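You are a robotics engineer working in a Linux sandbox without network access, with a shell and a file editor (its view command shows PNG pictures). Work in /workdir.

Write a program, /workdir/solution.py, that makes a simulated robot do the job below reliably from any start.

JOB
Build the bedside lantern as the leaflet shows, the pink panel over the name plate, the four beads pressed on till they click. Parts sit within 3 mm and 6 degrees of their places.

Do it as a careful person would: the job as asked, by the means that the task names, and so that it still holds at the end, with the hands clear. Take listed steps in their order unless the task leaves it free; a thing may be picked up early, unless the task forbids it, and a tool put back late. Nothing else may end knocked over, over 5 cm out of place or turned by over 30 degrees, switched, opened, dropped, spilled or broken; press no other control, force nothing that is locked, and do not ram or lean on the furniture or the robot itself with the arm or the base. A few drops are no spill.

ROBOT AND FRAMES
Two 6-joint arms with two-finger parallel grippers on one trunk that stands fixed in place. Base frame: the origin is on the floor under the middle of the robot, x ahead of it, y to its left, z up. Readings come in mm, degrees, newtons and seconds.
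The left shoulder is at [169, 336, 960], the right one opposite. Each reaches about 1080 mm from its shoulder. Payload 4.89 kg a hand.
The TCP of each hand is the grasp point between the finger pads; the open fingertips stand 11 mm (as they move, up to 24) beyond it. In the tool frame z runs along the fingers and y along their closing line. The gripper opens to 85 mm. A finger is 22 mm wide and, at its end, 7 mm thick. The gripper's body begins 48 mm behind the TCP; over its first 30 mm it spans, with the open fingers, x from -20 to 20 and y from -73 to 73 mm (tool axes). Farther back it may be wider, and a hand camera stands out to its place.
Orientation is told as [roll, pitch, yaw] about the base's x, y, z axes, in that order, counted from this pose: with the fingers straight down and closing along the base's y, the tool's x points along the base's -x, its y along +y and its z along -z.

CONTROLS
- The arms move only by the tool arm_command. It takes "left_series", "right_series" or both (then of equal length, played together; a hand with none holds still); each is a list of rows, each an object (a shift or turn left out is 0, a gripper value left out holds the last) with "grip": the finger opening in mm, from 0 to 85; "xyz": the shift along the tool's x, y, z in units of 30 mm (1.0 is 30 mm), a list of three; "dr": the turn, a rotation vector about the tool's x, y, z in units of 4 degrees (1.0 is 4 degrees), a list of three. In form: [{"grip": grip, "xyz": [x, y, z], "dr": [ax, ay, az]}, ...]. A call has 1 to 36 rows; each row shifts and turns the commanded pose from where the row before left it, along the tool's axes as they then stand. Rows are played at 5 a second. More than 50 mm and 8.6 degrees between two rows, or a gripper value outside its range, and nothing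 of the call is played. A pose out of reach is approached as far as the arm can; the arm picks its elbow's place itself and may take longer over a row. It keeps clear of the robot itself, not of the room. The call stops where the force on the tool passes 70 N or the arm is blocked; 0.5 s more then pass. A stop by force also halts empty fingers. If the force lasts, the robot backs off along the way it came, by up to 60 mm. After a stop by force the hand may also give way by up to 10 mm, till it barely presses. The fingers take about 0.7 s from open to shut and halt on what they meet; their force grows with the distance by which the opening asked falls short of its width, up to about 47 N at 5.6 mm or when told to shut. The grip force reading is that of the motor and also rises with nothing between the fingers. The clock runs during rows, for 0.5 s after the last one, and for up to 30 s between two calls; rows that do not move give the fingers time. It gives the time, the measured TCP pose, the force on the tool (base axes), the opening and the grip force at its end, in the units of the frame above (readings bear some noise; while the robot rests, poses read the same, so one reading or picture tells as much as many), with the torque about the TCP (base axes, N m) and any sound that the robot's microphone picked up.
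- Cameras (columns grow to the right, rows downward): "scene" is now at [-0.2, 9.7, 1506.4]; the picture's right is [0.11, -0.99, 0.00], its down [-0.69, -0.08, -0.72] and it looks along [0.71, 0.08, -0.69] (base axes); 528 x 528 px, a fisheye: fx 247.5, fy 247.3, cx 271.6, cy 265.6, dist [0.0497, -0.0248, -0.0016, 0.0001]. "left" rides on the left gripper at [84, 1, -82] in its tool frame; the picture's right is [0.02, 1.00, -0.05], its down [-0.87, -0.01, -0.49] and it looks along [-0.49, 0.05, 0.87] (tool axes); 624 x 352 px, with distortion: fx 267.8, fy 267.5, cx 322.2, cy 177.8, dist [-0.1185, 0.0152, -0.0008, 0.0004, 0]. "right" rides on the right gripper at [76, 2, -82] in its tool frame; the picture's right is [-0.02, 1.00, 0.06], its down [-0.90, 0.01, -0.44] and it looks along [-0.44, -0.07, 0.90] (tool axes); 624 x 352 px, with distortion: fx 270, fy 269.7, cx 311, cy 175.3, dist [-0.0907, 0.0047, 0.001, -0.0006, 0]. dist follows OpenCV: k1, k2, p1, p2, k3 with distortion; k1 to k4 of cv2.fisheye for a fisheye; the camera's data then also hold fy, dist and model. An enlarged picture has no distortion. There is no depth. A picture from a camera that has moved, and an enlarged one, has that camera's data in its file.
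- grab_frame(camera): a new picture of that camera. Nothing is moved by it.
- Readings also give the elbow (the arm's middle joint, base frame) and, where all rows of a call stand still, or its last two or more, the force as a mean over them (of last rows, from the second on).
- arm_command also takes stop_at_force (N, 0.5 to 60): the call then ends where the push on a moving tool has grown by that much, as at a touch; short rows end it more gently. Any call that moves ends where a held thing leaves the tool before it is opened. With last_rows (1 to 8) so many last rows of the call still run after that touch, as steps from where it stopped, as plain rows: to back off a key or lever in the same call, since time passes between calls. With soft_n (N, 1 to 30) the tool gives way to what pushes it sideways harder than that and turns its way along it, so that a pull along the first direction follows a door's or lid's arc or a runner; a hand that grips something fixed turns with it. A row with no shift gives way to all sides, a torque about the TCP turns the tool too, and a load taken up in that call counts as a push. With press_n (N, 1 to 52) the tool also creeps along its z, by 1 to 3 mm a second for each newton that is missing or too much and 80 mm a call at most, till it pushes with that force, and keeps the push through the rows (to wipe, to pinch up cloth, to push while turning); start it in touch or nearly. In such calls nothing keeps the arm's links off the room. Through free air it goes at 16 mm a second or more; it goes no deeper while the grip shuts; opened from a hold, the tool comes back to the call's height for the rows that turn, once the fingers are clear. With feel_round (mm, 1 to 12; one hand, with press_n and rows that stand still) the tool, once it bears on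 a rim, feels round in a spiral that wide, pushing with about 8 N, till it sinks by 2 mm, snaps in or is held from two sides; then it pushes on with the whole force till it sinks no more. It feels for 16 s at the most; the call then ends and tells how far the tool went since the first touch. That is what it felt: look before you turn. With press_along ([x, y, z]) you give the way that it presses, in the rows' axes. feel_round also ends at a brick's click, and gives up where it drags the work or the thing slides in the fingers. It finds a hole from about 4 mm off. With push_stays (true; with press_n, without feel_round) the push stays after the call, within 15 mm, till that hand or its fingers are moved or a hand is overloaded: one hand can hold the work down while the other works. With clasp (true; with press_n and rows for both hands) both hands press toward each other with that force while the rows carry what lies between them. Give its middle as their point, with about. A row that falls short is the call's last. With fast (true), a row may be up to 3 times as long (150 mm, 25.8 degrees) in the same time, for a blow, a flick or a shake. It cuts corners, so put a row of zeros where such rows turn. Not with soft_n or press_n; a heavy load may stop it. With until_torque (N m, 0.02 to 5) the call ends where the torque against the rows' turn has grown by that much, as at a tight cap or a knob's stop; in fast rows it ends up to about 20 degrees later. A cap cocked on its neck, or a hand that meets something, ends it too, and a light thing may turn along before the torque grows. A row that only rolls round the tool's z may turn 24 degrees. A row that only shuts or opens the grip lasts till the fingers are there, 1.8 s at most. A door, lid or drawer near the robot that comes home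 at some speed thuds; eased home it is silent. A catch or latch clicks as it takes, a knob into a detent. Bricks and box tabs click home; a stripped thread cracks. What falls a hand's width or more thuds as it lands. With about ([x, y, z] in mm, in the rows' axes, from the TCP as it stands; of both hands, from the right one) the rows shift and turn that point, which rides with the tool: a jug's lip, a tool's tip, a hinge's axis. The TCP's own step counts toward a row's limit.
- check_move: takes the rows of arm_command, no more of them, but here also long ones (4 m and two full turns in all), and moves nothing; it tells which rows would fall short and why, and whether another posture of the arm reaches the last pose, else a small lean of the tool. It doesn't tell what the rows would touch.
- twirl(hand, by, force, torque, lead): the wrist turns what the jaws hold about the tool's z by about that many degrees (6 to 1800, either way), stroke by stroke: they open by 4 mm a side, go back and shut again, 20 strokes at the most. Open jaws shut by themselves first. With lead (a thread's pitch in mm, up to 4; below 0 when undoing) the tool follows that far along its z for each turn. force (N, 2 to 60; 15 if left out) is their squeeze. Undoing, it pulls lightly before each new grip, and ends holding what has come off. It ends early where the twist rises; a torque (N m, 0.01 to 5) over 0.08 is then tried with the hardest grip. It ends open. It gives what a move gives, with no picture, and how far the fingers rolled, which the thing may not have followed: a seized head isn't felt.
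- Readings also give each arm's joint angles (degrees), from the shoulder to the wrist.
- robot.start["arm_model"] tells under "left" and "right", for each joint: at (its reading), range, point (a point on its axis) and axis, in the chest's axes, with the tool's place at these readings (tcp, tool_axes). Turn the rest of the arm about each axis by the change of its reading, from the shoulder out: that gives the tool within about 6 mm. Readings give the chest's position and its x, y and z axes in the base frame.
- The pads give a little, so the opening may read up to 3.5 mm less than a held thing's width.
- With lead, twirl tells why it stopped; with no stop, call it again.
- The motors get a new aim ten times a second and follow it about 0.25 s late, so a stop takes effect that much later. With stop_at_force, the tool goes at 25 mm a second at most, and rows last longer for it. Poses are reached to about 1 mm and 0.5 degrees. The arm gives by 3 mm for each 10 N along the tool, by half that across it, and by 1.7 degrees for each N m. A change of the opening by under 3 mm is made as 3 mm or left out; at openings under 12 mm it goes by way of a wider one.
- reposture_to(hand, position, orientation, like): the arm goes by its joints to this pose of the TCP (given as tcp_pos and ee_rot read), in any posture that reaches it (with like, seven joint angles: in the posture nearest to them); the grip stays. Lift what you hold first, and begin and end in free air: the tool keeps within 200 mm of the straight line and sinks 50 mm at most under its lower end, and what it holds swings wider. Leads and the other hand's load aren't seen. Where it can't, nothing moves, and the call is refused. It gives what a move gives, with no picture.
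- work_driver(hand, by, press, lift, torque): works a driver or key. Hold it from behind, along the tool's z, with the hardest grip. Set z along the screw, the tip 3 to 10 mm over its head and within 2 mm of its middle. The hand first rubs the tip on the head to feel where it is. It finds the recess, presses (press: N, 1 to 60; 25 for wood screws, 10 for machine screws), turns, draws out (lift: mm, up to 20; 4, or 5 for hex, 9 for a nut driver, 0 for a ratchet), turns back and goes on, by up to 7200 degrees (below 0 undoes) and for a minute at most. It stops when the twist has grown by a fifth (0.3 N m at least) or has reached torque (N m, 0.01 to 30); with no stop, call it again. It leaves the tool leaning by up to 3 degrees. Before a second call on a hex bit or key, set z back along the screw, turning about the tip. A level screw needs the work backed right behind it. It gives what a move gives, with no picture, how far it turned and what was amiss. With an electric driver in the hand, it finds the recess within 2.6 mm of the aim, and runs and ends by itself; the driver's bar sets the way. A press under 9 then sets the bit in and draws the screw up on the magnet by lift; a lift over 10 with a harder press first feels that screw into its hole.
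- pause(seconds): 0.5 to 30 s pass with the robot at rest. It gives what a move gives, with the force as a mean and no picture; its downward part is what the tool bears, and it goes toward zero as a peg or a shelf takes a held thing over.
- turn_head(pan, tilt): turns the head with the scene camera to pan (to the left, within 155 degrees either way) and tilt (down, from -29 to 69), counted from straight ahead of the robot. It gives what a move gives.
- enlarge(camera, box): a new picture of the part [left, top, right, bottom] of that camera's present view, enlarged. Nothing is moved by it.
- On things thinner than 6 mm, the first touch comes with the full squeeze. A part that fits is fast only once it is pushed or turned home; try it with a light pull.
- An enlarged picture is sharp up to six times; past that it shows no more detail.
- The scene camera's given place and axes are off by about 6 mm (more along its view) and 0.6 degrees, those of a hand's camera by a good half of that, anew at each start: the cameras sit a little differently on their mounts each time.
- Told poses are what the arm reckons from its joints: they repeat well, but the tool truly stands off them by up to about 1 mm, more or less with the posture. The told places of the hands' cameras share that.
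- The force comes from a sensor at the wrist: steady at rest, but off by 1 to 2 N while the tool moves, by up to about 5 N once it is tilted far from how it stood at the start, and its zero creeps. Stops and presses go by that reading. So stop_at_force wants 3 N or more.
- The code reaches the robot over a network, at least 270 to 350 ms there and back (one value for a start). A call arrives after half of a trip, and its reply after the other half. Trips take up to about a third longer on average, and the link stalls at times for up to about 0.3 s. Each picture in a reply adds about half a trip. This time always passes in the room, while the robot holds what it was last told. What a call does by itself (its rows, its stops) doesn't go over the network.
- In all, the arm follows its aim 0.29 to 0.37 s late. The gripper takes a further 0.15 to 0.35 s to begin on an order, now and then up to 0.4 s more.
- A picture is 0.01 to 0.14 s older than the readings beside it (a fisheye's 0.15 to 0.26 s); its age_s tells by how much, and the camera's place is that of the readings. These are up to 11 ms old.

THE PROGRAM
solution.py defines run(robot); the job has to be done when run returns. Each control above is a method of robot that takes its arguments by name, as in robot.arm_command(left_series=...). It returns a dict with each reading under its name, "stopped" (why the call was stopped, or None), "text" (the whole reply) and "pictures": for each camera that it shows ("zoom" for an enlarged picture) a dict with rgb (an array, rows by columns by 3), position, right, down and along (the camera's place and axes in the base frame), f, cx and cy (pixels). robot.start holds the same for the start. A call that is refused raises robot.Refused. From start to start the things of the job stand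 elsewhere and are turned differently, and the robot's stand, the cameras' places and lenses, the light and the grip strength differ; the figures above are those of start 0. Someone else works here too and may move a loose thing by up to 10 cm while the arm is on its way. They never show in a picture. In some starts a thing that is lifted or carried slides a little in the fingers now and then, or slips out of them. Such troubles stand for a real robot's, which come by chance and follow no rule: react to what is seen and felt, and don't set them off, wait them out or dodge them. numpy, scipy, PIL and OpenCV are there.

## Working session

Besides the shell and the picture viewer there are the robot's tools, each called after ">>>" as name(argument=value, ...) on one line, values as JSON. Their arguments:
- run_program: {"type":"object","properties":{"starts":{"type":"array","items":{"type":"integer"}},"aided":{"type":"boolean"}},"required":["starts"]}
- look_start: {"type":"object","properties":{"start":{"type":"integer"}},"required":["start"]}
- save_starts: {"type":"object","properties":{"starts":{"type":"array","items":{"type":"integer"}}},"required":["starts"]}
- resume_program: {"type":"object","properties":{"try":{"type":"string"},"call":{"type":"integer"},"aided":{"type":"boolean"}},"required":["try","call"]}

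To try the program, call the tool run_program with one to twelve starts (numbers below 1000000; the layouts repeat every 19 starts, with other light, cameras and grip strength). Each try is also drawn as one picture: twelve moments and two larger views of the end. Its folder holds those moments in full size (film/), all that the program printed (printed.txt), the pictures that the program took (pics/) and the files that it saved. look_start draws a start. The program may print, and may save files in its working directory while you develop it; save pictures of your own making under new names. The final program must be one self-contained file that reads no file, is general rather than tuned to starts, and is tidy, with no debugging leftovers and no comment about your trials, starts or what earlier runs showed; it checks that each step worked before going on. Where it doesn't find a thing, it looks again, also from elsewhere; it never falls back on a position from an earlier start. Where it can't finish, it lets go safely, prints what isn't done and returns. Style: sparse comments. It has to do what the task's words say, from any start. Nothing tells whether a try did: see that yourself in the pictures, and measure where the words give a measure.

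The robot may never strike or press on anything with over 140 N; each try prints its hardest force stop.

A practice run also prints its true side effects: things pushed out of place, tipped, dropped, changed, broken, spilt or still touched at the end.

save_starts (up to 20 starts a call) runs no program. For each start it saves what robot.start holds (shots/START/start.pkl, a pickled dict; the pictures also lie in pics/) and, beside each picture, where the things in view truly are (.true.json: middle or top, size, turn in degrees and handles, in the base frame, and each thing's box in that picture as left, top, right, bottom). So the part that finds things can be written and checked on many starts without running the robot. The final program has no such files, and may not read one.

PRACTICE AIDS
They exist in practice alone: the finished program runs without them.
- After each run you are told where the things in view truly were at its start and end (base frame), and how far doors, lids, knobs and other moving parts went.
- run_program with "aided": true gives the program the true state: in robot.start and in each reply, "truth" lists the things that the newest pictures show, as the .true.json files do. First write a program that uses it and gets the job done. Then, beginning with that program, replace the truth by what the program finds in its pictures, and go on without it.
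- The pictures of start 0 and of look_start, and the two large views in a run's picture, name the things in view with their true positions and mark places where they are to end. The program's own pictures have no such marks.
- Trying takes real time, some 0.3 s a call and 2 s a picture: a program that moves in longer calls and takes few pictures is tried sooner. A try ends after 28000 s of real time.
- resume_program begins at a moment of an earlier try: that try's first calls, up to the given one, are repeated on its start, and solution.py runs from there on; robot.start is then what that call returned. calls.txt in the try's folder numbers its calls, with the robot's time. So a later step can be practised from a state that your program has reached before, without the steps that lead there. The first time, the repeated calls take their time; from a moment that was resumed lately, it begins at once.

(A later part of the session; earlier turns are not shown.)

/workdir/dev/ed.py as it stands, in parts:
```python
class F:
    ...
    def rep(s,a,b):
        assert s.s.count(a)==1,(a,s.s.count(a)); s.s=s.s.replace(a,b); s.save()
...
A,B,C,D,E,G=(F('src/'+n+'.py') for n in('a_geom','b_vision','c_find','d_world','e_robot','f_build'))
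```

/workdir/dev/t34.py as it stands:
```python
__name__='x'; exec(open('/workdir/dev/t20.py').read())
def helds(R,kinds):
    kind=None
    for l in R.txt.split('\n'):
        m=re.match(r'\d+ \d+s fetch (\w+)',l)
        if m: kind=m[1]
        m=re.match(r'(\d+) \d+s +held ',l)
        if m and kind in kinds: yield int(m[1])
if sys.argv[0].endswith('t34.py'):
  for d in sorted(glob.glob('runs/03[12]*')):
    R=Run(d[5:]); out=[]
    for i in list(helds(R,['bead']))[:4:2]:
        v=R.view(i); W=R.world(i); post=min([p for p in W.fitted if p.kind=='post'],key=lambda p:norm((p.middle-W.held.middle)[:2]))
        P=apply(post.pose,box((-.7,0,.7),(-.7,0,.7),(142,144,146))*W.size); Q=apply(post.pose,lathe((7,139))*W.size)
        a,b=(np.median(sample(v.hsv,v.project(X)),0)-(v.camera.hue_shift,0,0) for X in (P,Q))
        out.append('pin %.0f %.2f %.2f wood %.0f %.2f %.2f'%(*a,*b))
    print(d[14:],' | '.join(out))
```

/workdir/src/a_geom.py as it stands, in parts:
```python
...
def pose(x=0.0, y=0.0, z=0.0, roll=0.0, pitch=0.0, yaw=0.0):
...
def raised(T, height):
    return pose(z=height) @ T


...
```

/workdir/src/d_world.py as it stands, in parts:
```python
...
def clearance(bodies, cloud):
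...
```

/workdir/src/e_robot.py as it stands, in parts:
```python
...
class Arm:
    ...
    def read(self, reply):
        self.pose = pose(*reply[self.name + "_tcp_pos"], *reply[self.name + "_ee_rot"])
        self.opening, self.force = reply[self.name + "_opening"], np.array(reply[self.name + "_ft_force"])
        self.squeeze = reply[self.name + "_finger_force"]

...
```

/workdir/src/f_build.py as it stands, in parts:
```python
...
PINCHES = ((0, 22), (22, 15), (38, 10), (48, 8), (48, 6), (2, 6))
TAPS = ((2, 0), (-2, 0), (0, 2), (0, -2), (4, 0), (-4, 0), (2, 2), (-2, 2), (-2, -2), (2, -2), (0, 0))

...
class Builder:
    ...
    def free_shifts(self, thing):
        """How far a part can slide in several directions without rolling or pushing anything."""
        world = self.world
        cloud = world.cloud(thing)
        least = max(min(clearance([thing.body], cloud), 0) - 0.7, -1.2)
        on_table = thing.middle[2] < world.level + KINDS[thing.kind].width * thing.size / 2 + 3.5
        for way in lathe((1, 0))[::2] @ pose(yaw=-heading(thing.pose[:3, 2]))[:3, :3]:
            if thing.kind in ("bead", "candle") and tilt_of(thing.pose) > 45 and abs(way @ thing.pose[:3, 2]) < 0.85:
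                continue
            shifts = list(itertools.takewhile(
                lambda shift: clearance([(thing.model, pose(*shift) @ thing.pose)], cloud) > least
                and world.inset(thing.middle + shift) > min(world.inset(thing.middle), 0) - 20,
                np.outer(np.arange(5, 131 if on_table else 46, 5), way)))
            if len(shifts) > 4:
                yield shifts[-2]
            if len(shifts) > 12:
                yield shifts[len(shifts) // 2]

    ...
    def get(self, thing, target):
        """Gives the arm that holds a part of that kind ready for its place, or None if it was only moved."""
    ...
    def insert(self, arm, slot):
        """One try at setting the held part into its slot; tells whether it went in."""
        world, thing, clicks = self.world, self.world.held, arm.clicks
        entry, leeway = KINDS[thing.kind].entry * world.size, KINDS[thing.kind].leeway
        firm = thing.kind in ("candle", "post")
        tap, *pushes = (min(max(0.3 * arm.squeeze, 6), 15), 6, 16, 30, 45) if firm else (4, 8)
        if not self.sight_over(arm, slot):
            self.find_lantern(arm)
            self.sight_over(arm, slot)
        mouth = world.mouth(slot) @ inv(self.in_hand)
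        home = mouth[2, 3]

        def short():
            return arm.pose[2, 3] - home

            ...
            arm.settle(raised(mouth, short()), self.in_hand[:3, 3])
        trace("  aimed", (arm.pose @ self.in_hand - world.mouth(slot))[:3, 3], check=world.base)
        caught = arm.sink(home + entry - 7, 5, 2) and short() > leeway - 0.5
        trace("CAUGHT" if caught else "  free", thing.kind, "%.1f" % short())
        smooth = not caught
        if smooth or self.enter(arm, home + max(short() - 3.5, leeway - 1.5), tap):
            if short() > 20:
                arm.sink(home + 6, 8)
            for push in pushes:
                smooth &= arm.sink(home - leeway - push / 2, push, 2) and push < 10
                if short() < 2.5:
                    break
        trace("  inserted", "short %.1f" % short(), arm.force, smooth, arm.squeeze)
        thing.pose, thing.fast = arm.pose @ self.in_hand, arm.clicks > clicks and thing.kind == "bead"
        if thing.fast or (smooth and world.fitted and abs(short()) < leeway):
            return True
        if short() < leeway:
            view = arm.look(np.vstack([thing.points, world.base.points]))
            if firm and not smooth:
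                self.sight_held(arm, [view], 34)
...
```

View /workdir/m.jpg

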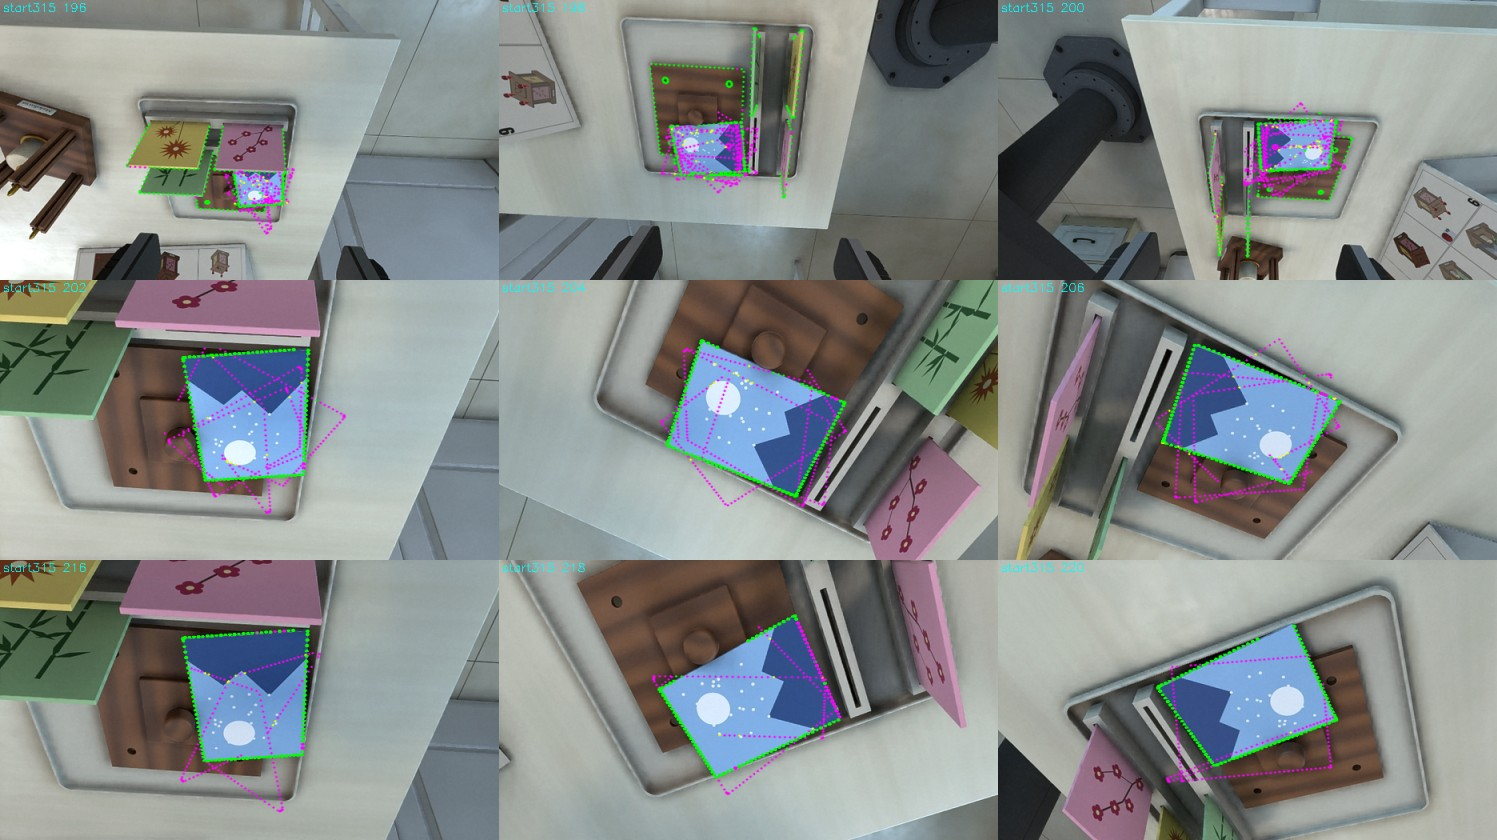

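```bash
cd /workdir && cat dev/t37.py; cat dev/t20.py; cat dev/off.py
```

```text
exec(open('/workdir/dev/t34.py').read())
for a in sys.argv[1:]:
    d,i=a.split(':'); R=Run(d); i=min(j for j in R.files if j>=int(i)); out=[]
    for up in (0,8,17,28):
        v=R.view(i); W=R.world(i); b=Builder(FR(R)); b.world=W; b.in_hand=pose(z=-up)@W.in_hand; arm=b.arms[v.name=='right']; arm.pose=v.H; got=[]
        trace=lambda *a,**k: got.append(a)
        b.sight_held(arm,[v],34); out.append('%d: %s %s'%(up,got[0][1].round(1),got[0][3]))
    print(d,i,W.held.kind,' | '.join(out))
exec(open('/workdir/dev/off.py').read())
def trace(*a,**k): pass
class FR:
    def __init__(s,R): 
        s.start=dict(R.L[0]['out']); s.start['pictures']={c:dict(p,rgb=np.zeros((352,624,3))) for c,p in s.start['pictures'].items()}
def say(p,T):
    if p is None: return None
    if isinstance(p,Tipping): return 'tip %.0f %s stop %.0f'%(p.cost,p.arm.name[0],tilt_of(p.stop))
    h=p.thing.pose@p.spin@p.grasp
    return '%s %.0f %s lean %.0f z %.0f skew %.0f tilt %.0f'%('take' if p.target is T or p.target is None else 'move',p.cost,p.arm.name[0],tilt_of(p.grasp),p.grasp[2,3],np.degrees(np.arccos(abs(p.grasp[1,1]))),tilt_of(h))
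def case(R,f):
    m=re.search(r'\n%d \d+s +fallen (\w+) '%f,R.txt); kind=m[1]
    js=[k for k in R.files if k<=f][-3:]
    b=Builder(FR(R)); b.world=W=R.world(js[-1]); W.held=None; b.measured=b.arms
    W.loose=[t for t in W.loose if not t.fallen and (t.kind!=kind or kind in('post','bead'))]
    t=W.discover_fallen([R.view(j) for j in js],kind); s=W.size; n=sum(p.kind==kind for p in W.fitted); x,y=np.array(CORNERS[n])*PITCH*s
    T=W.base.pose@dict(post=pose(x,y,10*s),bead=pose(x,y,149*s),roof=pose(z=143*s)).get(kind,pose(z=28*s))
    return b,W,t,T
if __name__=='__main__':
  for a in sys.argv[1:]:
   for d in sorted(glob.glob('runs/'+a.split(':')[0]+('*' if ':' not in a else ''))):
    R=Run(d[5:]); F=R.at('s +fallen ')
    for f in ([int(x) for x in a.split(':')[1:]] or [[j for j in F if j>i][:2][-1] for i in R.at('s SLIPPED') if any(i<j<i+20 for j in F)]):
        b,W,t,T=case(R,f)
        if not t: print(d,f,'none'); continue
        t0=time.process_time(); p=b.best_way(t,T); t1=time.process_time()
        print(d[5:],f,t.kind,(t.middle-W.base.pose[:3,3]).round(),'tilt %.0f'%(np.degrees(np.arccos(abs(t.pose[2,1]))) if t.kind in PANELS else tilt_of(t.pose)),say(p,T),'%.1fs'%(t1-t0),end=' ')
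        if not p or p.cost>200:
            o=[(b.best_way(t,T,s),s) for s in b.free_shifts(t)]; n=len(o); o=[x for x in o if x[0]]
            q=min(o,key=lambda x:x[0].cost+norm(x[1])/4,default=None)
            print('| %d shifts'%n,q and (q[1][:2].round(),say(q[0],T),'drag %.0f'%b.plan_drag(t,q[1])[0]),'clear %.1f'%clearance([t.body],W.cloud(t)),'%.0fs'%(time.process_time()-t1),end='')
        print(flush=True)
import sys,glob,pickle,json,time
for _f in sorted(glob.glob('/workdir/src/[a-y]_*.py')): exec(compile(open(_f).read(),_f,'exec'))
np.set_printoptions(precision=2,suppress=True,linewidth=170)
class Cam:
    def __init__(s): s.correction=np.eye(4); s.gains=np.ones(3); s.hue_shift=0
def balance0(v):
    p=v.picture['rgb'][::4,::4].reshape(-1,3).astype(float); g=np.ones(3)
    for t in(.35,.2,.15):
        q=p/g; m=(np.ptp(q,axis=1)<t*q.max(1))&(q.max(1)>70)&(p.max(1)<245); g=np.median(p[m]/p[m].mean(1,keepdims=True),0)
    v.camera.gains=g/[1.025,1.02,.955]; v.refresh()
    h=v.hsv.reshape(-1,3); m=(h[:,0]<34)&(h[:,1]>.3)&(h[:,1]<.6)&(h[:,2]>.15); v.camera.hue_shift=np.median(h[m,0])-20; v.refresh()
def pics(d):
    L=pickle.load(open(d+'/log.pkl','rb')); fs=sorted(glob.glob(d+'/pics/*_zoom.png'),key=lambda f:int(f.split('/')[-1].split('_')[0])); out=[]; last=None
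    cams={c:Cam() for c in('left','right','scene')}
    for l in L:
        if 'clock' in l['out']: last=l['out']
        if l['call']=='enlarge':
            f=fs[len(out)]; p=dict(l['out']['pictures']['zoom']); p['rgb']=cv2.imread(f)[...,::-1]
            c=l['args']['camera']; v=View(p,cams[c]); v.tag=l['tag']; v.file=f; v.name=c; v.read=last; v.truth=l['out'].get('truth'); out.append(v)
            if c!='scene':
                v.H=pose(*last[c+'_tcp_pos'],*last[c+'_ee_rot']); v.op=last[c+'_opening']; v.blockers=[(hand_model(v.op)[:6],v.H)]
    done=set()
    for v in out:
        if v.name not in done and v.tag in('sbase','cal','base0','posts','bead'): balance0(v); done.add(v.name)
    for v in out: v.refresh()
    return out
def truth(d):
    L=pickle.load(open(d+'/log.pkl','rb')); T=[]
    for l in L:
        for t in l['out'].get('truth',[]):
            if not any(u['name']==t['name'] and norm(np.subtract(u['centre'],t['centre']))<5 for u in T): T.append(t)
    return T
def tp(t): return pose(t['centre'][0],t['centre'][1],t['foot_top_z'][0],yaw=t['yaw'])
def draw(v,ots,sc=1):
    im=cv2.resize(np.ascontiguousarray(v.rgb[...,::-1]*1.25).clip(0,255).astype(np.uint8),None,fx=sc,fy=sc,interpolation=cv2.INTER_CUBIC)
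    for o,T in ots:
        if not len(o.points): continue
        ok=(abs(o.misses(T)+o.swell)<np.maximum(1.2,.5/o.grain))*o.trust if hasattr(o,'edges') else np.ones(len(o.points))
        for u,k in zip(v.project(apply(T,o.points)),ok):
            if abs(u).max()<3000: cv2.circle(im,tuple((((u+.5)*sc-.5)*16).astype(int).tolist()),14,(0,255,0) if k>.6 else (0,255,255) if k>.15 else (255,0,255),-1,cv2.LINE_AA,shift=4)
    return im
def show(ims,n=3,sc=1):
    ims=[cv2.resize(i,None,fx=sc,fy=sc,interpolation=cv2.INTER_AREA) for i in ims]
    h=max(i.shape[0] for i in ims); w=max(i.shape[1] for i in ims)
    ims=[np.pad(i,((0,h-i.shape[0]),(0,w-i.shape[1]),(0,0))) for i in ims]
    while len(ims)%n: ims.append(ims[0]*0)
    cv2.imwrite('/workdir/m.jpg',np.vstack([np.hstack(ims[i:i+n]) for i in range(0,len(ims),n)]),[1,90])
def calib(V,h,B,s,tags=('cal',)):
    M=model_of('base',s); vs=[v for v in V if v.name==h and v.tag in tags]
    pl=lambda v:(lambda x:v.told@inv(pose(*x[:6]))@inv(v.told)@B@pose(*x[6:9],yaw=x[9])@scaling(1+x[10]))
    x,O=fit([(v,M,pl(v),[]) for v in vs],[3,3,4,.4,.4,.4,5,5,.3,3,.03],10)
    sup=[o.support(pl(v)(x)) for o,v in zip(O,vs)]
    vs[0].camera.correction=pose(*x[:6])
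    for v in V:
        if v.name==h: v.refresh()
    return B@pose(*x[6:9],yaw=x[9]),s*(1+x[10]),x,sup
import os
if os.path.exists('/workdir/m.jpg'): os.remove('/workdir/m.jpg')
def trace(*a): print(*a)
def scene_cal(V,b):
    u=[v for v in V if v.tag=='sbase'][0]; M=model_of('base',b['size'][0]/132)
    for k in range(2):
        x,O=fit([(u,M,lambda x:u.pose@inv(pose(*x))@u.inverse@tp(b),[])],[4,4,6,.5,.5,.5],25 if k==0 else 5)
        u.camera.correction=u.camera.correction@pose(*x); u.refresh()
    for v in V: v.refresh()
def kind_of(t):
    n=t['name']
    return n.split()[0] if n.endswith('panel') else n.split()[-1]
def err(th,T):
    c=[t for t in T if kind_of(t)==th.kind.split()[-1]]
    if not c: return None
    m=th.middle if th.kind in KINDS else th.pose[:3,3]
    t=min(c,key=lambda t:norm(t['centre']-m)); return m-t['centre'],wrap(yaw_of(th.pose)-t['yaw'],KINDS[th.kind].symmetry if th.kind in KINDS else 360)
def lab(v):
    C=dict(wood=(30,70,130),brass=(0,170,255),red=(0,0,255),pink=(255,100,255),yellow=(0,255,255),green=(0,200,0),blue=(255,80,0))
    im=np.zeros(v.rgb.shape)
    for k,c in C.items(): m=v.mask(k)[...,None]; im=im*(1-m)+m*c
    return im.astype(np.uint8)
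import re
class Run:
    def __init__(s,d):
        s.d='/workdir/runs/'+d; s.L=pickle.load(open(s.d+'/log.pkl','rb')); s.txt=open(s.d+'/printed.txt').read()
        fs=sorted(glob.glob(s.d+'/pics/*_zoom.png'),key=lambda f:int(f.split('/')[-1].split('_')[0]))
        E=[i for i,l in enumerate(s.L) if l['call']=='enlarge']; s.files=dict(zip(E,fs[-len(E):])); s.cams={}
    def at(s,pat): return [int(m.split()[0]) for m in s.txt.split('\n') if re.search(pat,m) and re.match(r'\d+ \d+s',m)]
    def pic(s,i):
        p=dict(s.L[i]['out']['pictures']['zoom']); p['rgb']=cv2.imread(s.files[i])[...,::-1]; return p
    def view(s,i):
        l=s.L[i]; n=l['args']['camera']; c=Cam()
        if 'cam' in l: c.correction,c.gains,c.hue_shift=l['cam']
        else:
            if n not in s.cams:
                m=re.findall(r'adjust %s \[(.*?)\] \[(.*?)\]'%n,s.txt)[-1]; c.correction=pose(*map(float,m[0].split()),*map(float,m[1].split()))
                balance0(View(s.pic([j for j in s.files if s.L[j]['args']['camera']==n][n=='scene']),c)); s.cams[n]=c
            c=s.cams[n]
        v=View(s.pic(i),c); v.name=n; v.truth=[t for t in l['out'].get('truth',[]) if 'size' in t]; v.log=l
        if n!='scene':
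            r=[x['out'] for x in s.L[:i] if 'clock' in x['out']][-1]; v.H=pose(*r[n+'_tcp_pos'],*r[n+'_ee_rot']); v.op=r[n+'_opening']; v.blockers=[(hand_model(v.op)[:6],v.H)]
        return v
    @property
    def size(s): return float(re.findall(r'adjust .*\] (\d\.\d{4}) ',s.txt)[-1])
    def world(s,i):
        w=s.L[i]['world']
        def T(d):
            if not d: return None
            t=Thing(d['kind'],d['size'],d['pose'].copy(),d['slot']); t.sure=d['sure']; t.fallen=d['fallen']; return t
        W=World(T(w['base'])); W.held=T(w['held']); W.in_hand=w['in_hand']
        for n in('fitted','loose','fixtures'): setattr(W,n,[T(d) for d in w[n]])
        return W
```

```bash
cd /workdir && python3 dev/t20.py 033_start315:206 | head; cat src/d_world.py
```

```text
033_start315 206 blue [115. 313.  15.] tilt 3 tip 336 l stop 37 2.6s | 0 shifts None clear -1.4 0s


class World:
    """What is known of the table: the lantern so far, the loose parts, the trays and the leaflet."""

    def __init__(self, base):
        self.base, self.level = base, base.pose[2, 3]
        self.fitted, self.loose, self.fixtures = [], [], []
        self.held, self.dropped, self.artwork = None, {}, {}

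    @property
    def size(self):
        return self.base.size

    @property
    def things(self):
        return [self.base, *self.fitted, *self.loose, *self.fixtures]

    def known(self, *kinds):
        return [thing for thing in self.loose + self.fixtures if thing.kind in kinds and thing.sure]

    def left_over(self, kind):
        used = sum(thing.kind == kind for thing in [*self.fitted, self.held] if thing)
        return (4 if kind in ("post", "bead") else 1) - used

    def missing(self, kinds=PARTS):
        return [kind for kind in kinds if len(self.known(kind)) < self.left_over(kind)]

    def track(self, view, reach):
        """Updates the loose things in view; one that isn't there any more stays as an obstacle only."""
        for thing in self.loose:
            if view.shows(view.project(thing.middle)):
                before = thing.pose
                visible, support = thing.refit([view], [t for t in self.things if t.sure], reach)
                if visible > 0.55:
                    thing.sure = support > 0.4
                if visible < 0.5 or support < 0.5:
                    thing.pose = before

    def discover(self, view):
        """Looks for missing parts that stand upright."""
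        candidates = []
        for kind in self.missing():
            height = 7 if kind == "post" else 6 if kind in PANELS else TRAY_FLOOR
            candidates += guesses(view, kind, self.size, standing(kind), self.level + height * self.size, 10)
        candidates = [thing for score, thing in sorted(candidates, key=lambda entry: -entry[0]) if score > 0.25]
        for least in (0.85, 0.76, 0.67):
            for thing in candidates + self.behind_panels(view):
                others = [other for other in self.things if other.sure]
                if not self.missing([thing.kind]) or self.taken(thing, others):
                    continue
                visible, support = thing.refit([view], others)
                quality = (support + thing.contrast(view, others)) / 2 - 0.12 * (thing.kind in PANELS)
                if visible > 0.3 and quality > least and not self.taken(thing, others):
                    trace("  found", thing.kind, thing.pose[:3, 3], "visible %.2f support %.2f quality %.2f" % (visible, support, quality))
                    thing.doubtful = thing.kind in self.dropped
                    self.add(thing)

    def behind_panels(self, view):
        """Guesses for panels that stand half hidden in the other rack."""
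        things = [Thing(kind, self.size, pose(*panel.pose[:3, 3], yaw=yaw_of(panel.pose)) @ pose(y=way * self.size))
                  for kind in self.missing(PANELS) for panel in self.known(*PANELS) for way in (-47, 47)]
        return [thing for thing in things if thing.contrast(view, self.known(*PANELS)) > 0.2]

    def discover_fallen(self, views, kind, likely=()):
        """Looks for a part that lies anyhow; gives the best match, if any."""
        others, random = [other for other in self.things if other.sure], np.random.default_rng(0)
        middle = pose(z=KINDS[kind].height * self.size / 2)
        starts, matches = [*likely, *tumbled(views, kind, self.size, others, self.level)], [(0.55, None)]
        for _ in range(4):
            for T in starts:
                thing = Thing(kind, self.size, T)
                thing.fallen = True
                visible, support = thing.refit(views, others, 6, 6, 10)
                quality = 0.7 * support + 0.3 * np.median([thing.contrast(view, others) for view in views])
                if visible > 0.3 and lowest(*thing.body) > self.level - 5 and not self.taken(thing, others):
                    matches.append((quality, thing))
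            matches.sort(key=lambda match: -match[0])
            starts = [thing.pose @ middle @ pose(*random.normal(0, (4, 4, 6, 7, 7, 20))) @ inv(middle)
                      for quality, thing in matches[:4] * 5 if thing and quality > 0.22 and matches[0][0] < 0.75]
        _, thing = matches[0]
        trace("  fallen", kind, np.sort([match[0] for match in matches])[::-1][:5], thing and (thing.middle, thing.pose[:3, 2]), check=thing)
        if thing:
            if kind == "bead" and tilt_of(thing.pose) < 15:
                thing.pose, thing.fallen = pose(*thing.middle) @ pose(z=-BEAD_TOP * self.size / 2), False
            if kind in PANELS and thing.middle[2] < self.level + 3.5:
                flatten = turning(np.degrees(np.cross(thing.pose[:3, 1] * np.sign(thing.pose[2, 1]), (0, 0, 1))))
                thing.pose = pose(*thing.middle[:2], self.level + 1.5) @ flatten @ pose(*-thing.middle) @ thing.pose
            if kind in self.artwork:
                seen = sum(thing.artwork(view) for view in views)
                trace("  artwork", seen @ self.artwork[kind], seen[::-1] @ self.artwork[kind])
                if (seen[::-1] - seen) @ self.artwork[kind] > 0:
                    thing.pose = thing.pose @ thing.rim(0) @ pose(pitch=180)
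            thing.doubtful, self.dropped[kind] = True, thing.middle
            self.add(thing)
        return thing

    def add(self, thing):
        self.loose.append(thing)
        same = [other for other in self.loose if other.kind == thing.kind]
        if len(same) > self.left_over(thing.kind):
            self.loose.remove(min(same, key=lambda other: (other.sure, gap(other.pose, thing.pose))))

    @staticmethod
    def taken(thing, others):
        return any(norm(thing.middle - other.middle) < (60 if {thing.kind, other.kind} == {"roof", "base"} else 12)
                   for other in others if other.kind in KINDS)

    def add_trays(self):
        """Infers each tray from the parts that stand in its racks."""
        for name, racked, places, others, room in (
                ("post tray", ["post"], box((-78, -26, 26, 78), (85,), (0,)), ["candle", "bead"], (104, 100)),
                ("panel tray", PANELS, box((-52.5, 52.5), (56.5, 103.5), (0,)), ["roof"], (20, 20))):
            racked, others = self.known(*racked), self.known(*others)
            if len(racked) < 2 or not others:
                continue
            places, feet = places * self.size, np.array([(*thing.pose[:2, 3], self.level) for thing in racked])

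            def misfit(T):
                offsets = norm(apply(T, places) - feet[:, None], axis=2).min(1)
                outside = abs(apply(inv(T), [t.middle for t in others])[:, :2] / self.size + (0, 45)) - room
                return np.minimum(offsets, 15).sum() + np.clip(outside, 0, 15).sum()

            best = min((aligning(meant, seen) for seen in itertools.combinations(feet, 2)
                        for meant in itertools.permutations(places, 2)), key=misfit)
            in_rack, seats = np.nonzero(norm(apply(best, places) - feet[:, None], axis=2) < 10)
            if len(in_rack) > 2:
                best = aligning(places[seats], feet[in_rack])
            self.fixtures = [thing for thing in self.fixtures if thing.kind != name] + [Thing(name, self.size, best)]
            for post in (racked[index] for index in in_rack if name == "post tray"):
                post.pose = pose(*post.pose[:3, 3], yaw=yaw_of(best))

    def cloud(self, but=None):
        return np.vstack([thing.cloud for thing in self.things if thing is not but])

    def floor(self, point):
        """The height of the table, or of a tray's floor, under a point."""
        in_tray = any((abs(apply(inv(tray.pose), point)[:2]) < np.multiply((115, 135), self.size)).all()
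                      for tray in self.fixtures if "tray" in tray.kind)
        return self.level + in_tray * TRAY_FLOOR * self.size

    def inset(self, points):
        """How far points lie inside the part of the table that the things on it span."""
        edges = ConvexHull(np.vstack([thing.points for thing in self.things])[:, :2]).equations
        return -(points[..., :2] @ edges[:, :2].T + edges[:, 2]).max(-1)

    def sight_lantern(self, view, reach=3.0):
        """Fits the base and the play of the parts on it; tells whether they are there."""
        parts, start = [self.base, *self.fitted], raised(self.base.pose, self.level - self.base.pose[2, 3])
        spread = np.concatenate([(2, 2, 0.4, 0, 0, 1.5), *(PLAY[part.kind] for part in self.fitted)])

        def placer(index):
            if index == 0:
                return lambda x: start @ pose(*x[:6])
            return lambda x: start @ pose(*x[:6]) @ parts[index].slot @ pose(*x[6 * index:6 * index + 6])

        others = [thing for thing in [*self.things, self.held] if thing]
        items = [(view, part.model, placer(i), part.blockers(others)) for i, part in enumerate(parts)]
        x, outlines = fit(items, spread, reach)
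        poses = [item[2](x) for item in items]
        shares = [outline.weights.sum() for outline in outlines]
        support = np.dot(shares, [o.support(T) for o, T in zip(outlines, poses)]) / (sum(shares) + 1)
        trace("  lantern %.2f" % support, x[:6], " ".join(p.kind[:2] + "%.1f/%.2f" % judge([o], T) for p, o, T in zip(parts, outlines, poses) if o.visible > 0.1))
        if support < 0.4 or sum(shares) < 25:
            return sum(shares) < 25
        for part, T, outline in zip(parts, poses, outlines):
            part.pose = T
            part.seated |= outline.visible > 0.15 and outline.support(T) > 0.4
        return True

    def locate_lantern(self, view):
        """Looks for the lantern at its last place and round it; tells whether it was found."""
        if self.sight_lantern(view):
            return True
        parts, others = [self.base, *self.fitted], [thing for thing in [self.base, *self.fitted, self.held] if thing]

        def best_changes(reach, step, turn, count):
            middle = self.base.pose[:3, 3]
            shifts, turns = np.arange(-reach, reach + 1, step), np.arange(-turn, turn + 1, step)
            changes = np.array([pose(*middle + (x, y, 0), yaw=yaw) for x, y, yaw in box(shifts, shifts, turns)])
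            changes, scores = changes @ pose(*-middle), 0
            for part in parts:
                outline = Outline(view, *part.body, part.blockers(others), spacing=12)
                scores += outline.scores(changes @ part.pose, 0.8 * step) * len(outline.points)
            return changes[np.argsort(-scores)[:count]]

        for change in best_changes(126, 6, 42, 30)[::5]:
            self.shift_lantern(change)
            finer, = best_changes(12, 2, 10, 1)
            self.shift_lantern(finer)
            if view.shows(view.project(self.base.middle)) and self.sight_lantern(view):
                return True
            self.shift_lantern(inv(finer @ change))
        return False

    def shift_lantern(self, change):
        for part in [self.base, *self.fitted]:
            part.pose = change @ part.pose

    def mouth(self, slot):
        """A slot's pose as the tops of the posts round it now stand."""
        T = self.base.pose @ slot
        top = (0, 0, (POST_TOP + 6) * self.size)
        posts = [part for part in self.fitted
                 if part.kind == "post" and norm((part.slot - slot)[:2, 3]) < 1.5 * PITCH * self.size]
        if not posts:
            return T
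        meant = apply(inv(slot), [apply(post.slot, top) for post in posts])[:, :2] @ (1, 1j)
        actual = apply(inv(T), [apply(post.pose, top) for post in posts])[:, :2] @ (1, 1j)
        turn = np.angle(actual @ meant.conj(), deg=True) if len(posts) > 1 else 0.0
        return T @ pose(actual.mean().real, actual.mean().imag, yaw=turn)


def clearance(bodies, cloud):
    least = 40.0
    for model, T in bodies:
        local = apply(inv(T), cloud)
        for solid in model:
            near = local[abs(local - solid.centre).max(1) < solid.radius + 40]
            if solid.normal is None and len(near):
                least = min(least, solid.distances(near).min())
    return least
```

```bash
cd /workdir && python3 dev/t37.py 033_start312:71 033_start313:74 033_start315:107 033_start320:71 033_start321:72 033_start323:90 033_start324:105 033_start325:79 033_start326:71 033_start327:70 033_start328:79 033_start329:70 2>&1 | head -30
```

```text
033_start312 71 candle 0: [0.1 0.2 0.3] 0.97/0.97 | 8: [0.3 0.2 8.1] 0.99/0.99 | 17: [-0.3  0.3 17.8] 0.31/0.91 | 28: [-0.1  0.3 28.7] 0.24/0.89
033_start313 74 candle 0: [ 0.5 -0.5  0.1] 0.86/0.86 | 8: [ 1.3 -0.5  7.6] 0.83/0.83 | 17: [ 2.  -0.5 15.8] 0.29/0.84 | 28: [ 2.2 -0.5 26.6] 0.16/0.82
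033_start315 107 candle 0: [ 0.1 -0.1  0.1] 0.88/0.88 | 8: [-0.9 -0.   8.8] 0.73/0.79 | 17: [-0.7 -0.  17.6] 0.26/0.79 | 28: [-0.9 -0.  28.8] 0.20/0.76
033_start320 71 candle 0: [ 0.1 -0.2 -0.2] 0.92/0.92 | 8: [ 0.3 -0.2  7.5] 0.95/0.95 | 17: [ 0.3 -0.2 16.6] 0.26/0.86 | 28: [ 0.5 -0.2 27.3] 0.21/0.84
033_start321 72 candle 0: [ 0.2  0.1 -0.1] 0.92/0.92 | 8: [0.1 0.1 6. ] 0.88/0.88 | 17: [ 0.3  0.1 16.7] 0.28/0.83 | 28: [ 1.1 -0.1 24.9] 0.21/0.84
033_start323 90 candle 0: [ 0.7 -0.2  1.1] 0.93/0.93 | 8: [ 0.3 -0.2  7.2] 0.86/0.86 | 17: [ 0.6 -0.3 18.3] 0.33/0.82 | 28: [ 0.9 -0.2 29. ] 0.28/0.84
033_start324 105 candle 0: [ 0.3 -0.   0.1] 0.89/0.89 | 8: [ 0.7 -0.   7.8] 0.78/0.87 | 17: [ 0.6 -0.  16.8] 0.29/0.85 | 28: [ 0.5 -0.  27.9] 0.24/0.84
033_start325 79 candle 0: [ 0.4 -0.4 -0.2] 0.80/0.80 | 8: [ 1.3 -0.4  7.2] 0.64/0.73 | 17: [ 4.  -0.4 14.4] 0.19/0.70 | 28: [ 5.7 -0.4 24.2] 0.18/0.69
033_start326 71 candle 0: [ 0.3 -0.1  0.1] 0.94/0.94 | 8: [ 0.6 -0.1  7.6] 0.94/0.94 | 17: [ 0.5 -0.1 16.8] 0.33/0.86 | 28: [ 0.8 -0.1 27.6] 0.25/0.86
033_start327 70 candle 0: [0.3 0.  0.4] 0.97/0.97 | 8: [-0.2 -0.   6.7] 0.88/0.88 | 17: [ 0.  -0.  17.8] 0.24/0.87 | 28: [-0.5  0.  29.3] 0.22/0.86
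033_start328 79 candle 0: [ 0.3 -0.  -0.8] 0.93/0.93 | 8: [ 0.4 -0.   6.8] 0.96/0.96 | 17: [ 5.1  0.1 12.6] 0.26/0.80 | 28: [ 5.3  0.1 23.2] 0.19/0.83
033_start329 70 candle 0: [0.4 0.1 0.3] 0.85/0.85 | 8: [0.4 0.1 7.9] 0.89/0.89 | 17: [ 0.8  0.1 16.7] 0.23/0.79 | 28: [ 0.5  0.1 28.4] 0.15/0.79
```

```bash
cd /workdir && sed -n 50,258p src/a_geom.py; grep -n "class Thing" -A62 src/c_find.py
```

```text
SHEET_LEAN = 28.0
FIGURES = (((-152, 221), (45, 28), 1.3), ((-27, 55), (29, 37), 2.5), ((123, 47), (34, 34), 8))
PANEL_CELLS = ((147, 229), (-152, 140), (-52, 140), (48, 140))
ICON, PANEL_SPOTS = (38, 36), ((-7, -5), (12, 2), (5, 11), (-11, 9))

# A usual table's height, only to aim the first looks; the true height is felt.
TABLE_GUESS = 740.0
TABLE_TINT = (1.025, 1.02, 0.955)

# Least hue, greatest hue and least saturation, with the wood's hue set to 20 degrees.
COLOURS = {
    "wood": (5, 32, 0.24), "brass": (31, 62, 0.52), "red": (-14, 9, 0.42),
    "pink": (-65, 8, 0.14), "yellow": (35, 70, 0.28), "green": (74, 170, 0.1),
    "blue": (174, 240, 0.125),
}

# How far in from the contour a glossy thing's colour may begin, and how far a contour may seem swollen.
SHEEN = {"red": 3.0, "brass": 1.0}
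SWELL = 0.2
UNDECIDED = 0.35


# Geometry

def pose(x=0.0, y=0.0, z=0.0, roll=0.0, pitch=0.0, yaw=0.0):
    angles = np.radians([roll, pitch, yaw])
    (cr, cp, cy), (sr, sp, sy) = np.cos(angles), np.sin(angles)
    return np.array([[cy * cp, cy * sp * sr - sy * cr, cy * sp * cr + sy * sr, x],
                     [sy * cp, sy * sp * sr + cy * cr, sy * sp * cr - cy * sr, y],
                     [-sp, cp * sr, cp * cr, z],
                     [0, 0, 0, 1.0]])


def scaling(factor):
    return np.diag([factor, factor, factor, 1.0])


def apply(T, points):
    return np.asarray(points, float) @ T[:3, :3].T + T[:3, 3]


def apply_all(poses, points):
    return points @ poses[:, :3, :3].transpose(0, 2, 1) + poses[:, None, :3, 3]


def raised(T, height):
    return pose(z=height) @ T


def wrap(angle, period=360.0):
    return (angle + period / 2) % period - period / 2


def heading(vector):
    return float(np.degrees(np.arctan2(vector[1], vector[0])))


def yaw_of(T):
    return heading((T[0, 0] + T[1, 1], T[1, 0] - T[0, 1]))


def tilt_of(T):
    return float(np.degrees(np.arccos(np.clip(T[2, 2], -1, 1))))


def turn_vector(T):
    return Rotation.from_matrix(T[:3, :3]).as_rotvec(degrees=True)


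def turning(vector):
    T = np.eye(4)
    T[:3, :3] = Rotation.from_rotvec(vector, degrees=True).as_matrix()
    return T


def gap(A, B):
    return float(norm(A[:3, 3] - B[:3, 3]))


def aligning(meant, seen):
    """The shift and the turn about z that best take points to where they are seen."""
    before, after = ((points - np.mean(points, 0))[:, :2] @ (1, 1j) for points in (meant, seen))
    return pose(*np.mean(seen, 0), yaw=np.angle(after @ before.conj(), deg=True)) @ pose(*-np.mean(meant, 0))


def box(xs, ys, zs):
    return np.array(list(itertools.product(xs, ys, zs)), float)


def slab(half, low, high):
    return box((-half, half), (-half, half), (low, high))


def lathe(*profile):
    a = np.linspace(0, 2 * np.pi, 28, endpoint=False)
    return np.vstack([np.c_[r * np.cos(a), r * np.sin(a), np.full_like(a, z)] for r, z in profile])


class Solid:
    """A convex piece of a model or, given a normal, the flat mouth of a hole in that colour."""

    def __init__(self, points, colour=None, weight=1.0, normal=None, dark=False):
        self.points = np.asarray(points, float)
        self.colour, self.weight, self.dark = colour, weight, dark
        self.normal = None if normal is None else np.asarray(normal, float)
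        self.centre = self.points.mean(0)
        self.radius = norm(self.points - self.centre, axis=1).max()
        if normal is None:
            self.planes = np.unique(ConvexHull(self.points).equations.round(6), axis=0)

    def hides(self, eye, points, margin):
        rays = points - eye
        nearest = np.clip(rays @ (self.centre - eye) / (rays * rays).sum(1), 0, 1)
        hidden = norm(eye + rays * nearest[:, None] - self.centre, axis=1) < self.radius + margin
        if hidden.any():
            start = self.planes[:, :3] @ eye + self.planes[:, 3] - margin
            rate = rays[hidden] @ self.planes[:, :3].T + 1e-9
            cross = -start / rate
            enter = np.where(rate < 0, cross, 0).max(1)
            hidden[hidden] = enter < np.where(rate > 0, cross, 1).min(1)
        return hidden

    def distances(self, points):
        return (points @ self.planes[:, :3].T + self.planes[:, 3]).max(1)

    def cloud(self):
        """Points spread over the surface."""
        step = 5.0 if self.radius < 150 else 15.0
        axes = [np.linspace(low, high, int((high - low) / step) + 2)
                for low, high in zip(self.points.min(0), self.points.max(0))]
        grid = box(*axes)
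        depth = -self.distances(grid)
        return np.vstack([self.points, grid[(depth > -0.01) & (depth < step * 0.7)]])


@functools.lru_cache(None)
def model_of(kind, size):
    def solid(points, *args, **kwargs):
        return Solid(points * size, *args, **kwargs)

    up = (0, 0, 1)
    holes = [np.array([x * PITCH, y * PITCH, 0]) for x, y in CORNERS]
    if kind == "base":
        return [solid(slab(BASE_HALF, 0, BASE_TOP), "wood"),
                solid(lathe((26.6, BASE_TOP), (26.6, BASE_TOP + RING)), "brass", 0.5),
                *(solid(slab(6.2, BASE_TOP, BASE_TOP) + c, "wood", 2, up, True) for c in holes)]
    if kind == "candle":
        return [solid(lathe((1.5, CANDLE_BODY), (4.2, 51.5), (0.7, CANDLE_TOP)), "flame", 2),
                solid(lathe((21, 0), (22, 1), (22, CANDLE_BODY - 1), (21, CANDLE_BODY)), "wax", 0.7)]
    if kind == "post":
        groove = box((8.8,), (-2.6, 2.6), (TENON, POST_TOP))
        faces = [pose(yaw=a) for a in (0, 90, 180, 270)]
        return [solid(lathe((3, POST_TOP), (3, PIN_TIP - 5), (1, PIN_TIP)), "brass", 3),
                solid(slab(8.9, TENON, POST_TOP), "wood"),
                solid(np.vstack([slab(4, 0, 0), slab(5.9, 1.8, TENON)]), "wood"),
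                *(solid(apply(F, groove), "wood", 0.5, F[:3, 0], True) for F in faces)]
    if kind == "roof":
        return [solid(slab(ROOF_HALF, 0, ROOF_PLATE), "wood"),
                solid(slab(30, ROOF_PLATE, PLINTH_TOP)),
                solid(lathe((12, PLINTH_TOP), (12, 28), (4, ROOF_TOP))),
                *(solid(lathe((3.8, ROOF_PLATE)) + c, "wood", 0.5, up) for c in holes)]
    if kind == "bead":
        return [solid(lathe((8, 0), (9, 1), (9, 12), (8, 15), (5.5, 17.3), (1, BEAD_TOP)), "red")]
    if kind in PANELS:
        return [solid(box((-PANEL_HALF, PANEL_HALF), (-1.5, 1.5), (0, PANEL_TOP)), kind)]
    if kind == "rack":
        return [solid(box((-50, 50), (-14, 14), (-5, RACK - 5)))]
    if kind == "hand":
        return hand_model(0)
    if kind == "leaflet":
        return [Solid(np.vstack([box((-210, 210), (0, 195), (0,)), box((-210, 210), (95, 135), (268,))]))]
    racks = ((67, 103),) if kind == "post tray" else ((45, 68), (92, 115))
    return [*(solid(box((-115, 115), (131 * side, 135 * side), (0, RIM))) for side in (1, -1)),
            *(solid(box((111 * side, 115 * side), (-135, 135), (0, RIM))) for side in (1, -1)),
            *(solid(box((-106, 106), rack, (0, RACK))) for rack in racks)]


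def corners(model, T):
    return apply(T, np.vstack([solid.points for solid in model]))


def lowest(model, T):
    return corners(model, T)[:, 2].min()


def tip_length(opening):
    """How far the fingertips stand beyond the TCP."""
    return np.sqrt(57.15 ** 2 - (opening / 2 - 5.5) ** 2) - 33.7


@functools.lru_cache(None)
def hand_model(opening):
    """The fingers with their links, the gripper's body, the camera and the wrist."""
    y, z = opening / 2, -tip_length(opening)
    finger = [box((-11, 11), (y, y + 7.4), (z, z + 37.5)),
              box((-8, 8), (y + 7, y + 14), (z + 7, z + 45)),
              np.vstack([box((-19.5, 19.5), (y + 1.5, y + 14), (z + 39,)),
                         box((-19.5, 19.5), (y + 31,), (z + 50,)),
                         box((-19.5, 19.5), (7, 54 + y * 0.45), (82,))])]
    rest = [box((-20, 20), (-40, 40), (48, 78)), box((-100, -40), (-16, 16), (68, 120)),
            box((20, 58), (-20, 20), (65, 110)), lathe((42, 78), (42, 190)), lathe((62, 190), (62, 300))]
    return [Solid(p * (1, side, 1)) for p in finger for side in (1, -1)] + [Solid(p) for p in rest]


@functools.lru_cache(None)
def bite(opening):
    """The space that the pads sweep as they shut."""
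    return [Solid(box((-11, 11), (-opening / 2, opening / 2), np.array([0, 37.5]) - tip_length(opening)))]
5:class Thing:
6-    """A part or a fixture. Its slot is its place on the base, once it has been put there."""
7-
8-    def __init__(self, kind, size, T, slot=None):
9-        self.kind, self.size, self.pose, self.slot = kind, size, T, slot
10-        self.model = model_of(kind, size)
11-        self.sure = True
12-        self.doubtful = self.fallen = self.seated = self.fast = False
13-
14-    @property
15-    def body(self):
16-        return self.model, self.pose
17-
18-    @property
19-    def points(self):
20-        return corners(*self.body)
21-
22-    @property
23-    def cloud(self):
24-        return apply(self.pose, np.vstack([solid.cloud for solid in self.model if solid.normal is None]))
25-
26-    @property
27-    def middle(self):
28-        return apply(self.pose, (0, 0, KINDS[self.kind].height * self.size / 2))
29-
30-    @property
31-    def racked(self):
32-        return self.kind in ("post", *PANELS) and self.slot is None and not self.fallen
33-
34-    @property
35-    def steep(self):
36-        return self.kind in PANELS and abs(self.pose[2, 1]) < 0.6
37-
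38-    def around(self, margin):
39-        return (self.points[:, None] + slab(margin, 0, 0)).reshape(-1, 3)
40-
41-    def blockers(self, others):
42-        """What may hide it: the other things, and a rack round its foot."""
43-        bodies = [other.body for other in others if other is not self]
44-        if self.racked:
45-            bodies.append((model_of("rack", self.size), self.pose))
46-        return bodies
47-
48-    def refit(self, views, others, reach=5.0, depth=0.0, tumble=3.0):
49-        """Fits the pose of a loose thing; gives how much of it is in view and how well that agrees."""
50-        wobble = tumble if self.fallen else KINDS[self.kind].wobble
51-        turns = (wobble, wobble if self.fallen or self.kind not in PANELS else 0.2,
52-                 0 if self.kind in ("bead", "candle") else 6)
53-        start, blockers = self.pose, self.blockers(others)
54-        middle = pose(z=KINDS[self.kind].height * self.size / 2)
55-
56-        def place(x):
57-            return pose(*x[:3]) @ start @ middle @ pose(0, 0, 0, *x[3:]) @ inv(middle)
58-
59-        x, outlines = fit([(view, self.model, place, blockers) for view in views],
60-                          (reach, reach, depth, *turns), reach)
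61-        self.pose = place(x)
62-        return judge(outlines, self.pose)
63-
64-    def rim(self, quarter):
65-        """The middle of a panel's edge in its own frame, with z pointing outward; quarter 0 is its top."""
66-        half = (PANEL_TOP / 2, PANEL_HALF)[quarter % 2] * self.size
67-        return pose(z=PANEL_TOP * self.size / 2, pitch=90 * quarter) @ pose(z=half)
```

```bash
cd /workdir && cp -r src src_033 && cat dev/ed.py && grep -l "DRAG\|can't be taken" runs/0[23]*/printed.txt | head -40
```

```text
class F:
    def __init__(s,p): s.p='/workdir/'+p; s.s=open(s.p).read()
    def rep(s,a,b):
        assert s.s.count(a)==1,(a,s.s.count(a)); s.s=s.s.replace(a,b); s.save()
    def between(s,a,b,new):
        i=s.s.index(a); j=s.s.index(b,i); s.s=s.s[:i]+new+s.s[j:]; s.save()
    def save(s): open(s.p,'w').write(s.s)
A,B,C,D,E,G=(F('src/'+n+'.py') for n in('a_geom','b_vision','c_find','d_world','e_robot','f_build'))
runs/020_start12/printed.txt
runs/020_start16/printed.txt
runs/020_start23/printed.txt
runs/020_start25/printed.txt
runs/020_start5/printed.txt
runs/024_start96/printed.txt
runs/026_start115/printed.txt
runs/026_start128/printed.txt
runs/026_start130/printed.txt
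runs/029_start124/printed.txt
runs/029_start131/printed.txt
runs/029_start132/printed.txt
runs/029_start135/printed.txt
runs/030_start115/printed.txt
runs/032_start315/printed.txt
runs/033_start315/printed.txt
```

```bash
cd /workdir && L="020_start12 020_start16 020_start23 020_start25 020_start5 024_start96 026_start115 026_start128 026_start130 029_start124 029_start131 029_start132 029_start135 030_start115 033_start315"; timeout 550 python3 dev/t20.py $L > /tmp/before.txt 2>&1 &
cd /workdir && sleep 5 && python3 - <<'EOF'
exec(open('dev/ed.py').read())
G.rep('''        least = max(min(clearance([thing.body], cloud), 0) - 0.7, -1.2)
''','''
        def room(shift):
            return clearance([(thing.model, raised(pose(*shift) @ thing.pose, up)) for up in (2.5, 4, 5.5)], cloud)

        least = max(min(room((0, 0, 0)), 0) - 0.7, -1.2)
''')
G.rep('''                lambda shift: clearance([(thing.model, pose(*shift) @ thing.pose)], cloud) > least
''','''                lambda shift: room(shift) > least
''')
G.rep('''        firm = thing.kind in ("candle", "post")
        tap, *pushes = (min(max(0.3 * arm.squeeze, 6), 15), 6, 16, 30, 45) if firm else (4, 8)
''','''        firm = thing.kind in PUSHES
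        tap = min(max(0.3 * arm.squeeze, 6), 15) if firm else 4
''')
G.rep('''            for push in pushes:
''','''            for push in PUSHES.get(thing.kind, (4, 8)):
''')
G.rep('''                if short() < 2.5:
''','''                if short() < (1.8 if thing.kind == "candle" else 2.5):
''')
G.rep('''TAPS = (''','''# The pushes that are tried in turn on parts that may sit tight.
PUSHES = {"candle": (13, 25, 45), "post": (6, 16, 30, 45)}
TAPS = (''')
EOF
L="020_start12 020_start16 020_start23 020_start25 020_start5 024_start96 026_start115 026_start128 026_start130 029_start124 029_start131 029_start132 029_start135 030_start115 033_start315"; timeout 540 python3 dev/t20.py $L > /tmp/after.txt 2>&1; wait; cut -c1-200 /tmp/before.txt | grep "shifts\|Error"; echo; cut -c1-200 /tmp/after.txt | grep "shifts\|Error"
```

```text
020_start16 467 bead [ 85. -16.   8.] tilt 89 move 361 r lean 108 z 2 skew 0 tilt 24 7.1s | 6 shifts (array([ 58., -30.]), 'move 114 r lean 90 z 9 skew 0 tilt 15', 'drag 251') clear 4.8 29s
020_start23 293 post [39. 96. 33.] tilt 93 move 388 r lean 90 z 46 skew 0 tilt 3 2.7s | 0 shifts None clear -3.1 0s
020_start23 299 post [39. 96. 34.] tilt 92 move 377 r lean 90 z 46 skew 0 tilt 3 2.7s | 0 shifts None clear -1.8 0s
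026_start128 365 pink [148.  -4.   2.] tilt 0 None 1.4s | 28 shifts (array([  0., -70.]), 'tip 59 r stop 24', 'drag 1') clear 17.5 56s
026_start130 242 green [143. 144.   2.] tilt nan None 2.2s | 28 shifts (array([-124.,  -13.]), 'tip 62 l stop 24', 'drag 0') clear 7.0 67s
029_start124 192 blue [  4. 134.  11.] tilt 9 tip 344 l stop 52 3.1s | 3 shifts (array([39., -9.]), 'take 141 l lean 132 z -7 skew 48 tilt 33', 'drag 14') clear -0.2 15s
029_start124 483 pink [-117.   60.    1.] tilt 0 tip 336 r stop 40 5.7s | 28 shifts (array([-32., -51.]), 'tip 59 l stop 24', 'drag 2') clear 3.1 102s
029_start131 225 green [ 65. 203.  62.] tilt 78 take 404 l lean 68 z 67 skew 48 tilt 59 6.2s | 4 shifts (array([17., 11.]), 'take 88 l lean 22 z 123 skew 22 tilt 10', 'drag 27') clear 0.4 24s

020_start16 467 bead [ 85. -16.   8.] tilt 89 move 361 r lean 108 z 2 skew 0 tilt 24 6.9s | 6 shifts (array([ 58., -30.]), 'move 114 r lean 90 z 9 skew 0 tilt 15', 'drag 251') clear 4.8 29s
020_start23 293 post [39. 96. 33.] tilt 93 move 388 r lean 90 z 46 skew 0 tilt 3 2.7s | 6 shifts (array([-39., -10.]), 'move 110 r lean 108 z 89 skew 0 tilt 15', 'drag 2') clear -3.1 20s
020_start23 299 post [39. 96. 34.] tilt 92 move 377 r lean 90 z 46 skew 0 tilt 3 2.6s | 6 shifts (array([-39., -10.]), 'move 106 r lean 108 z 89 skew 0 tilt 16', 'drag 2') clear -1.8 20s
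026_start128 365 pink [148.  -4.   2.] tilt 0 None 1.4s | 24 shifts (array([  0., -55.]), 'tip 59 r stop 24', 'drag 1') clear 17.5 41s
026_start130 242 green [143. 144.   2.] tilt nan None 2.2s | 24 shifts (array([-114.,  -12.]), 'tip 62 l stop 24', 'drag 2') clear 7.0 65s
029_start124 192 blue [  4. 134.  11.] tilt 9 tip 344 l stop 52 3.4s | 6 shifts (array([-16.,  12.]), 'tip 144 l stop 52', 'drag 20') clear -0.2 28s
029_start124 483 pink [-117.   60.    1.] tilt 0 tip 336 r stop 40 5.9s | 8 shifts (array([-32., -51.]), 'tip 59 l stop 24', 'drag 2') clear 3.1 48s
029_start131 225 green [ 65. 203.  62.] tilt 78 take 404 l lean 68 z 67 skew 48 tilt 59 6.0s | 4 shifts (array([17., 11.]), 'take 88 l lean 22 z 123 skew 22 tilt 10', 'drag 27') clear 0.4 24s
```

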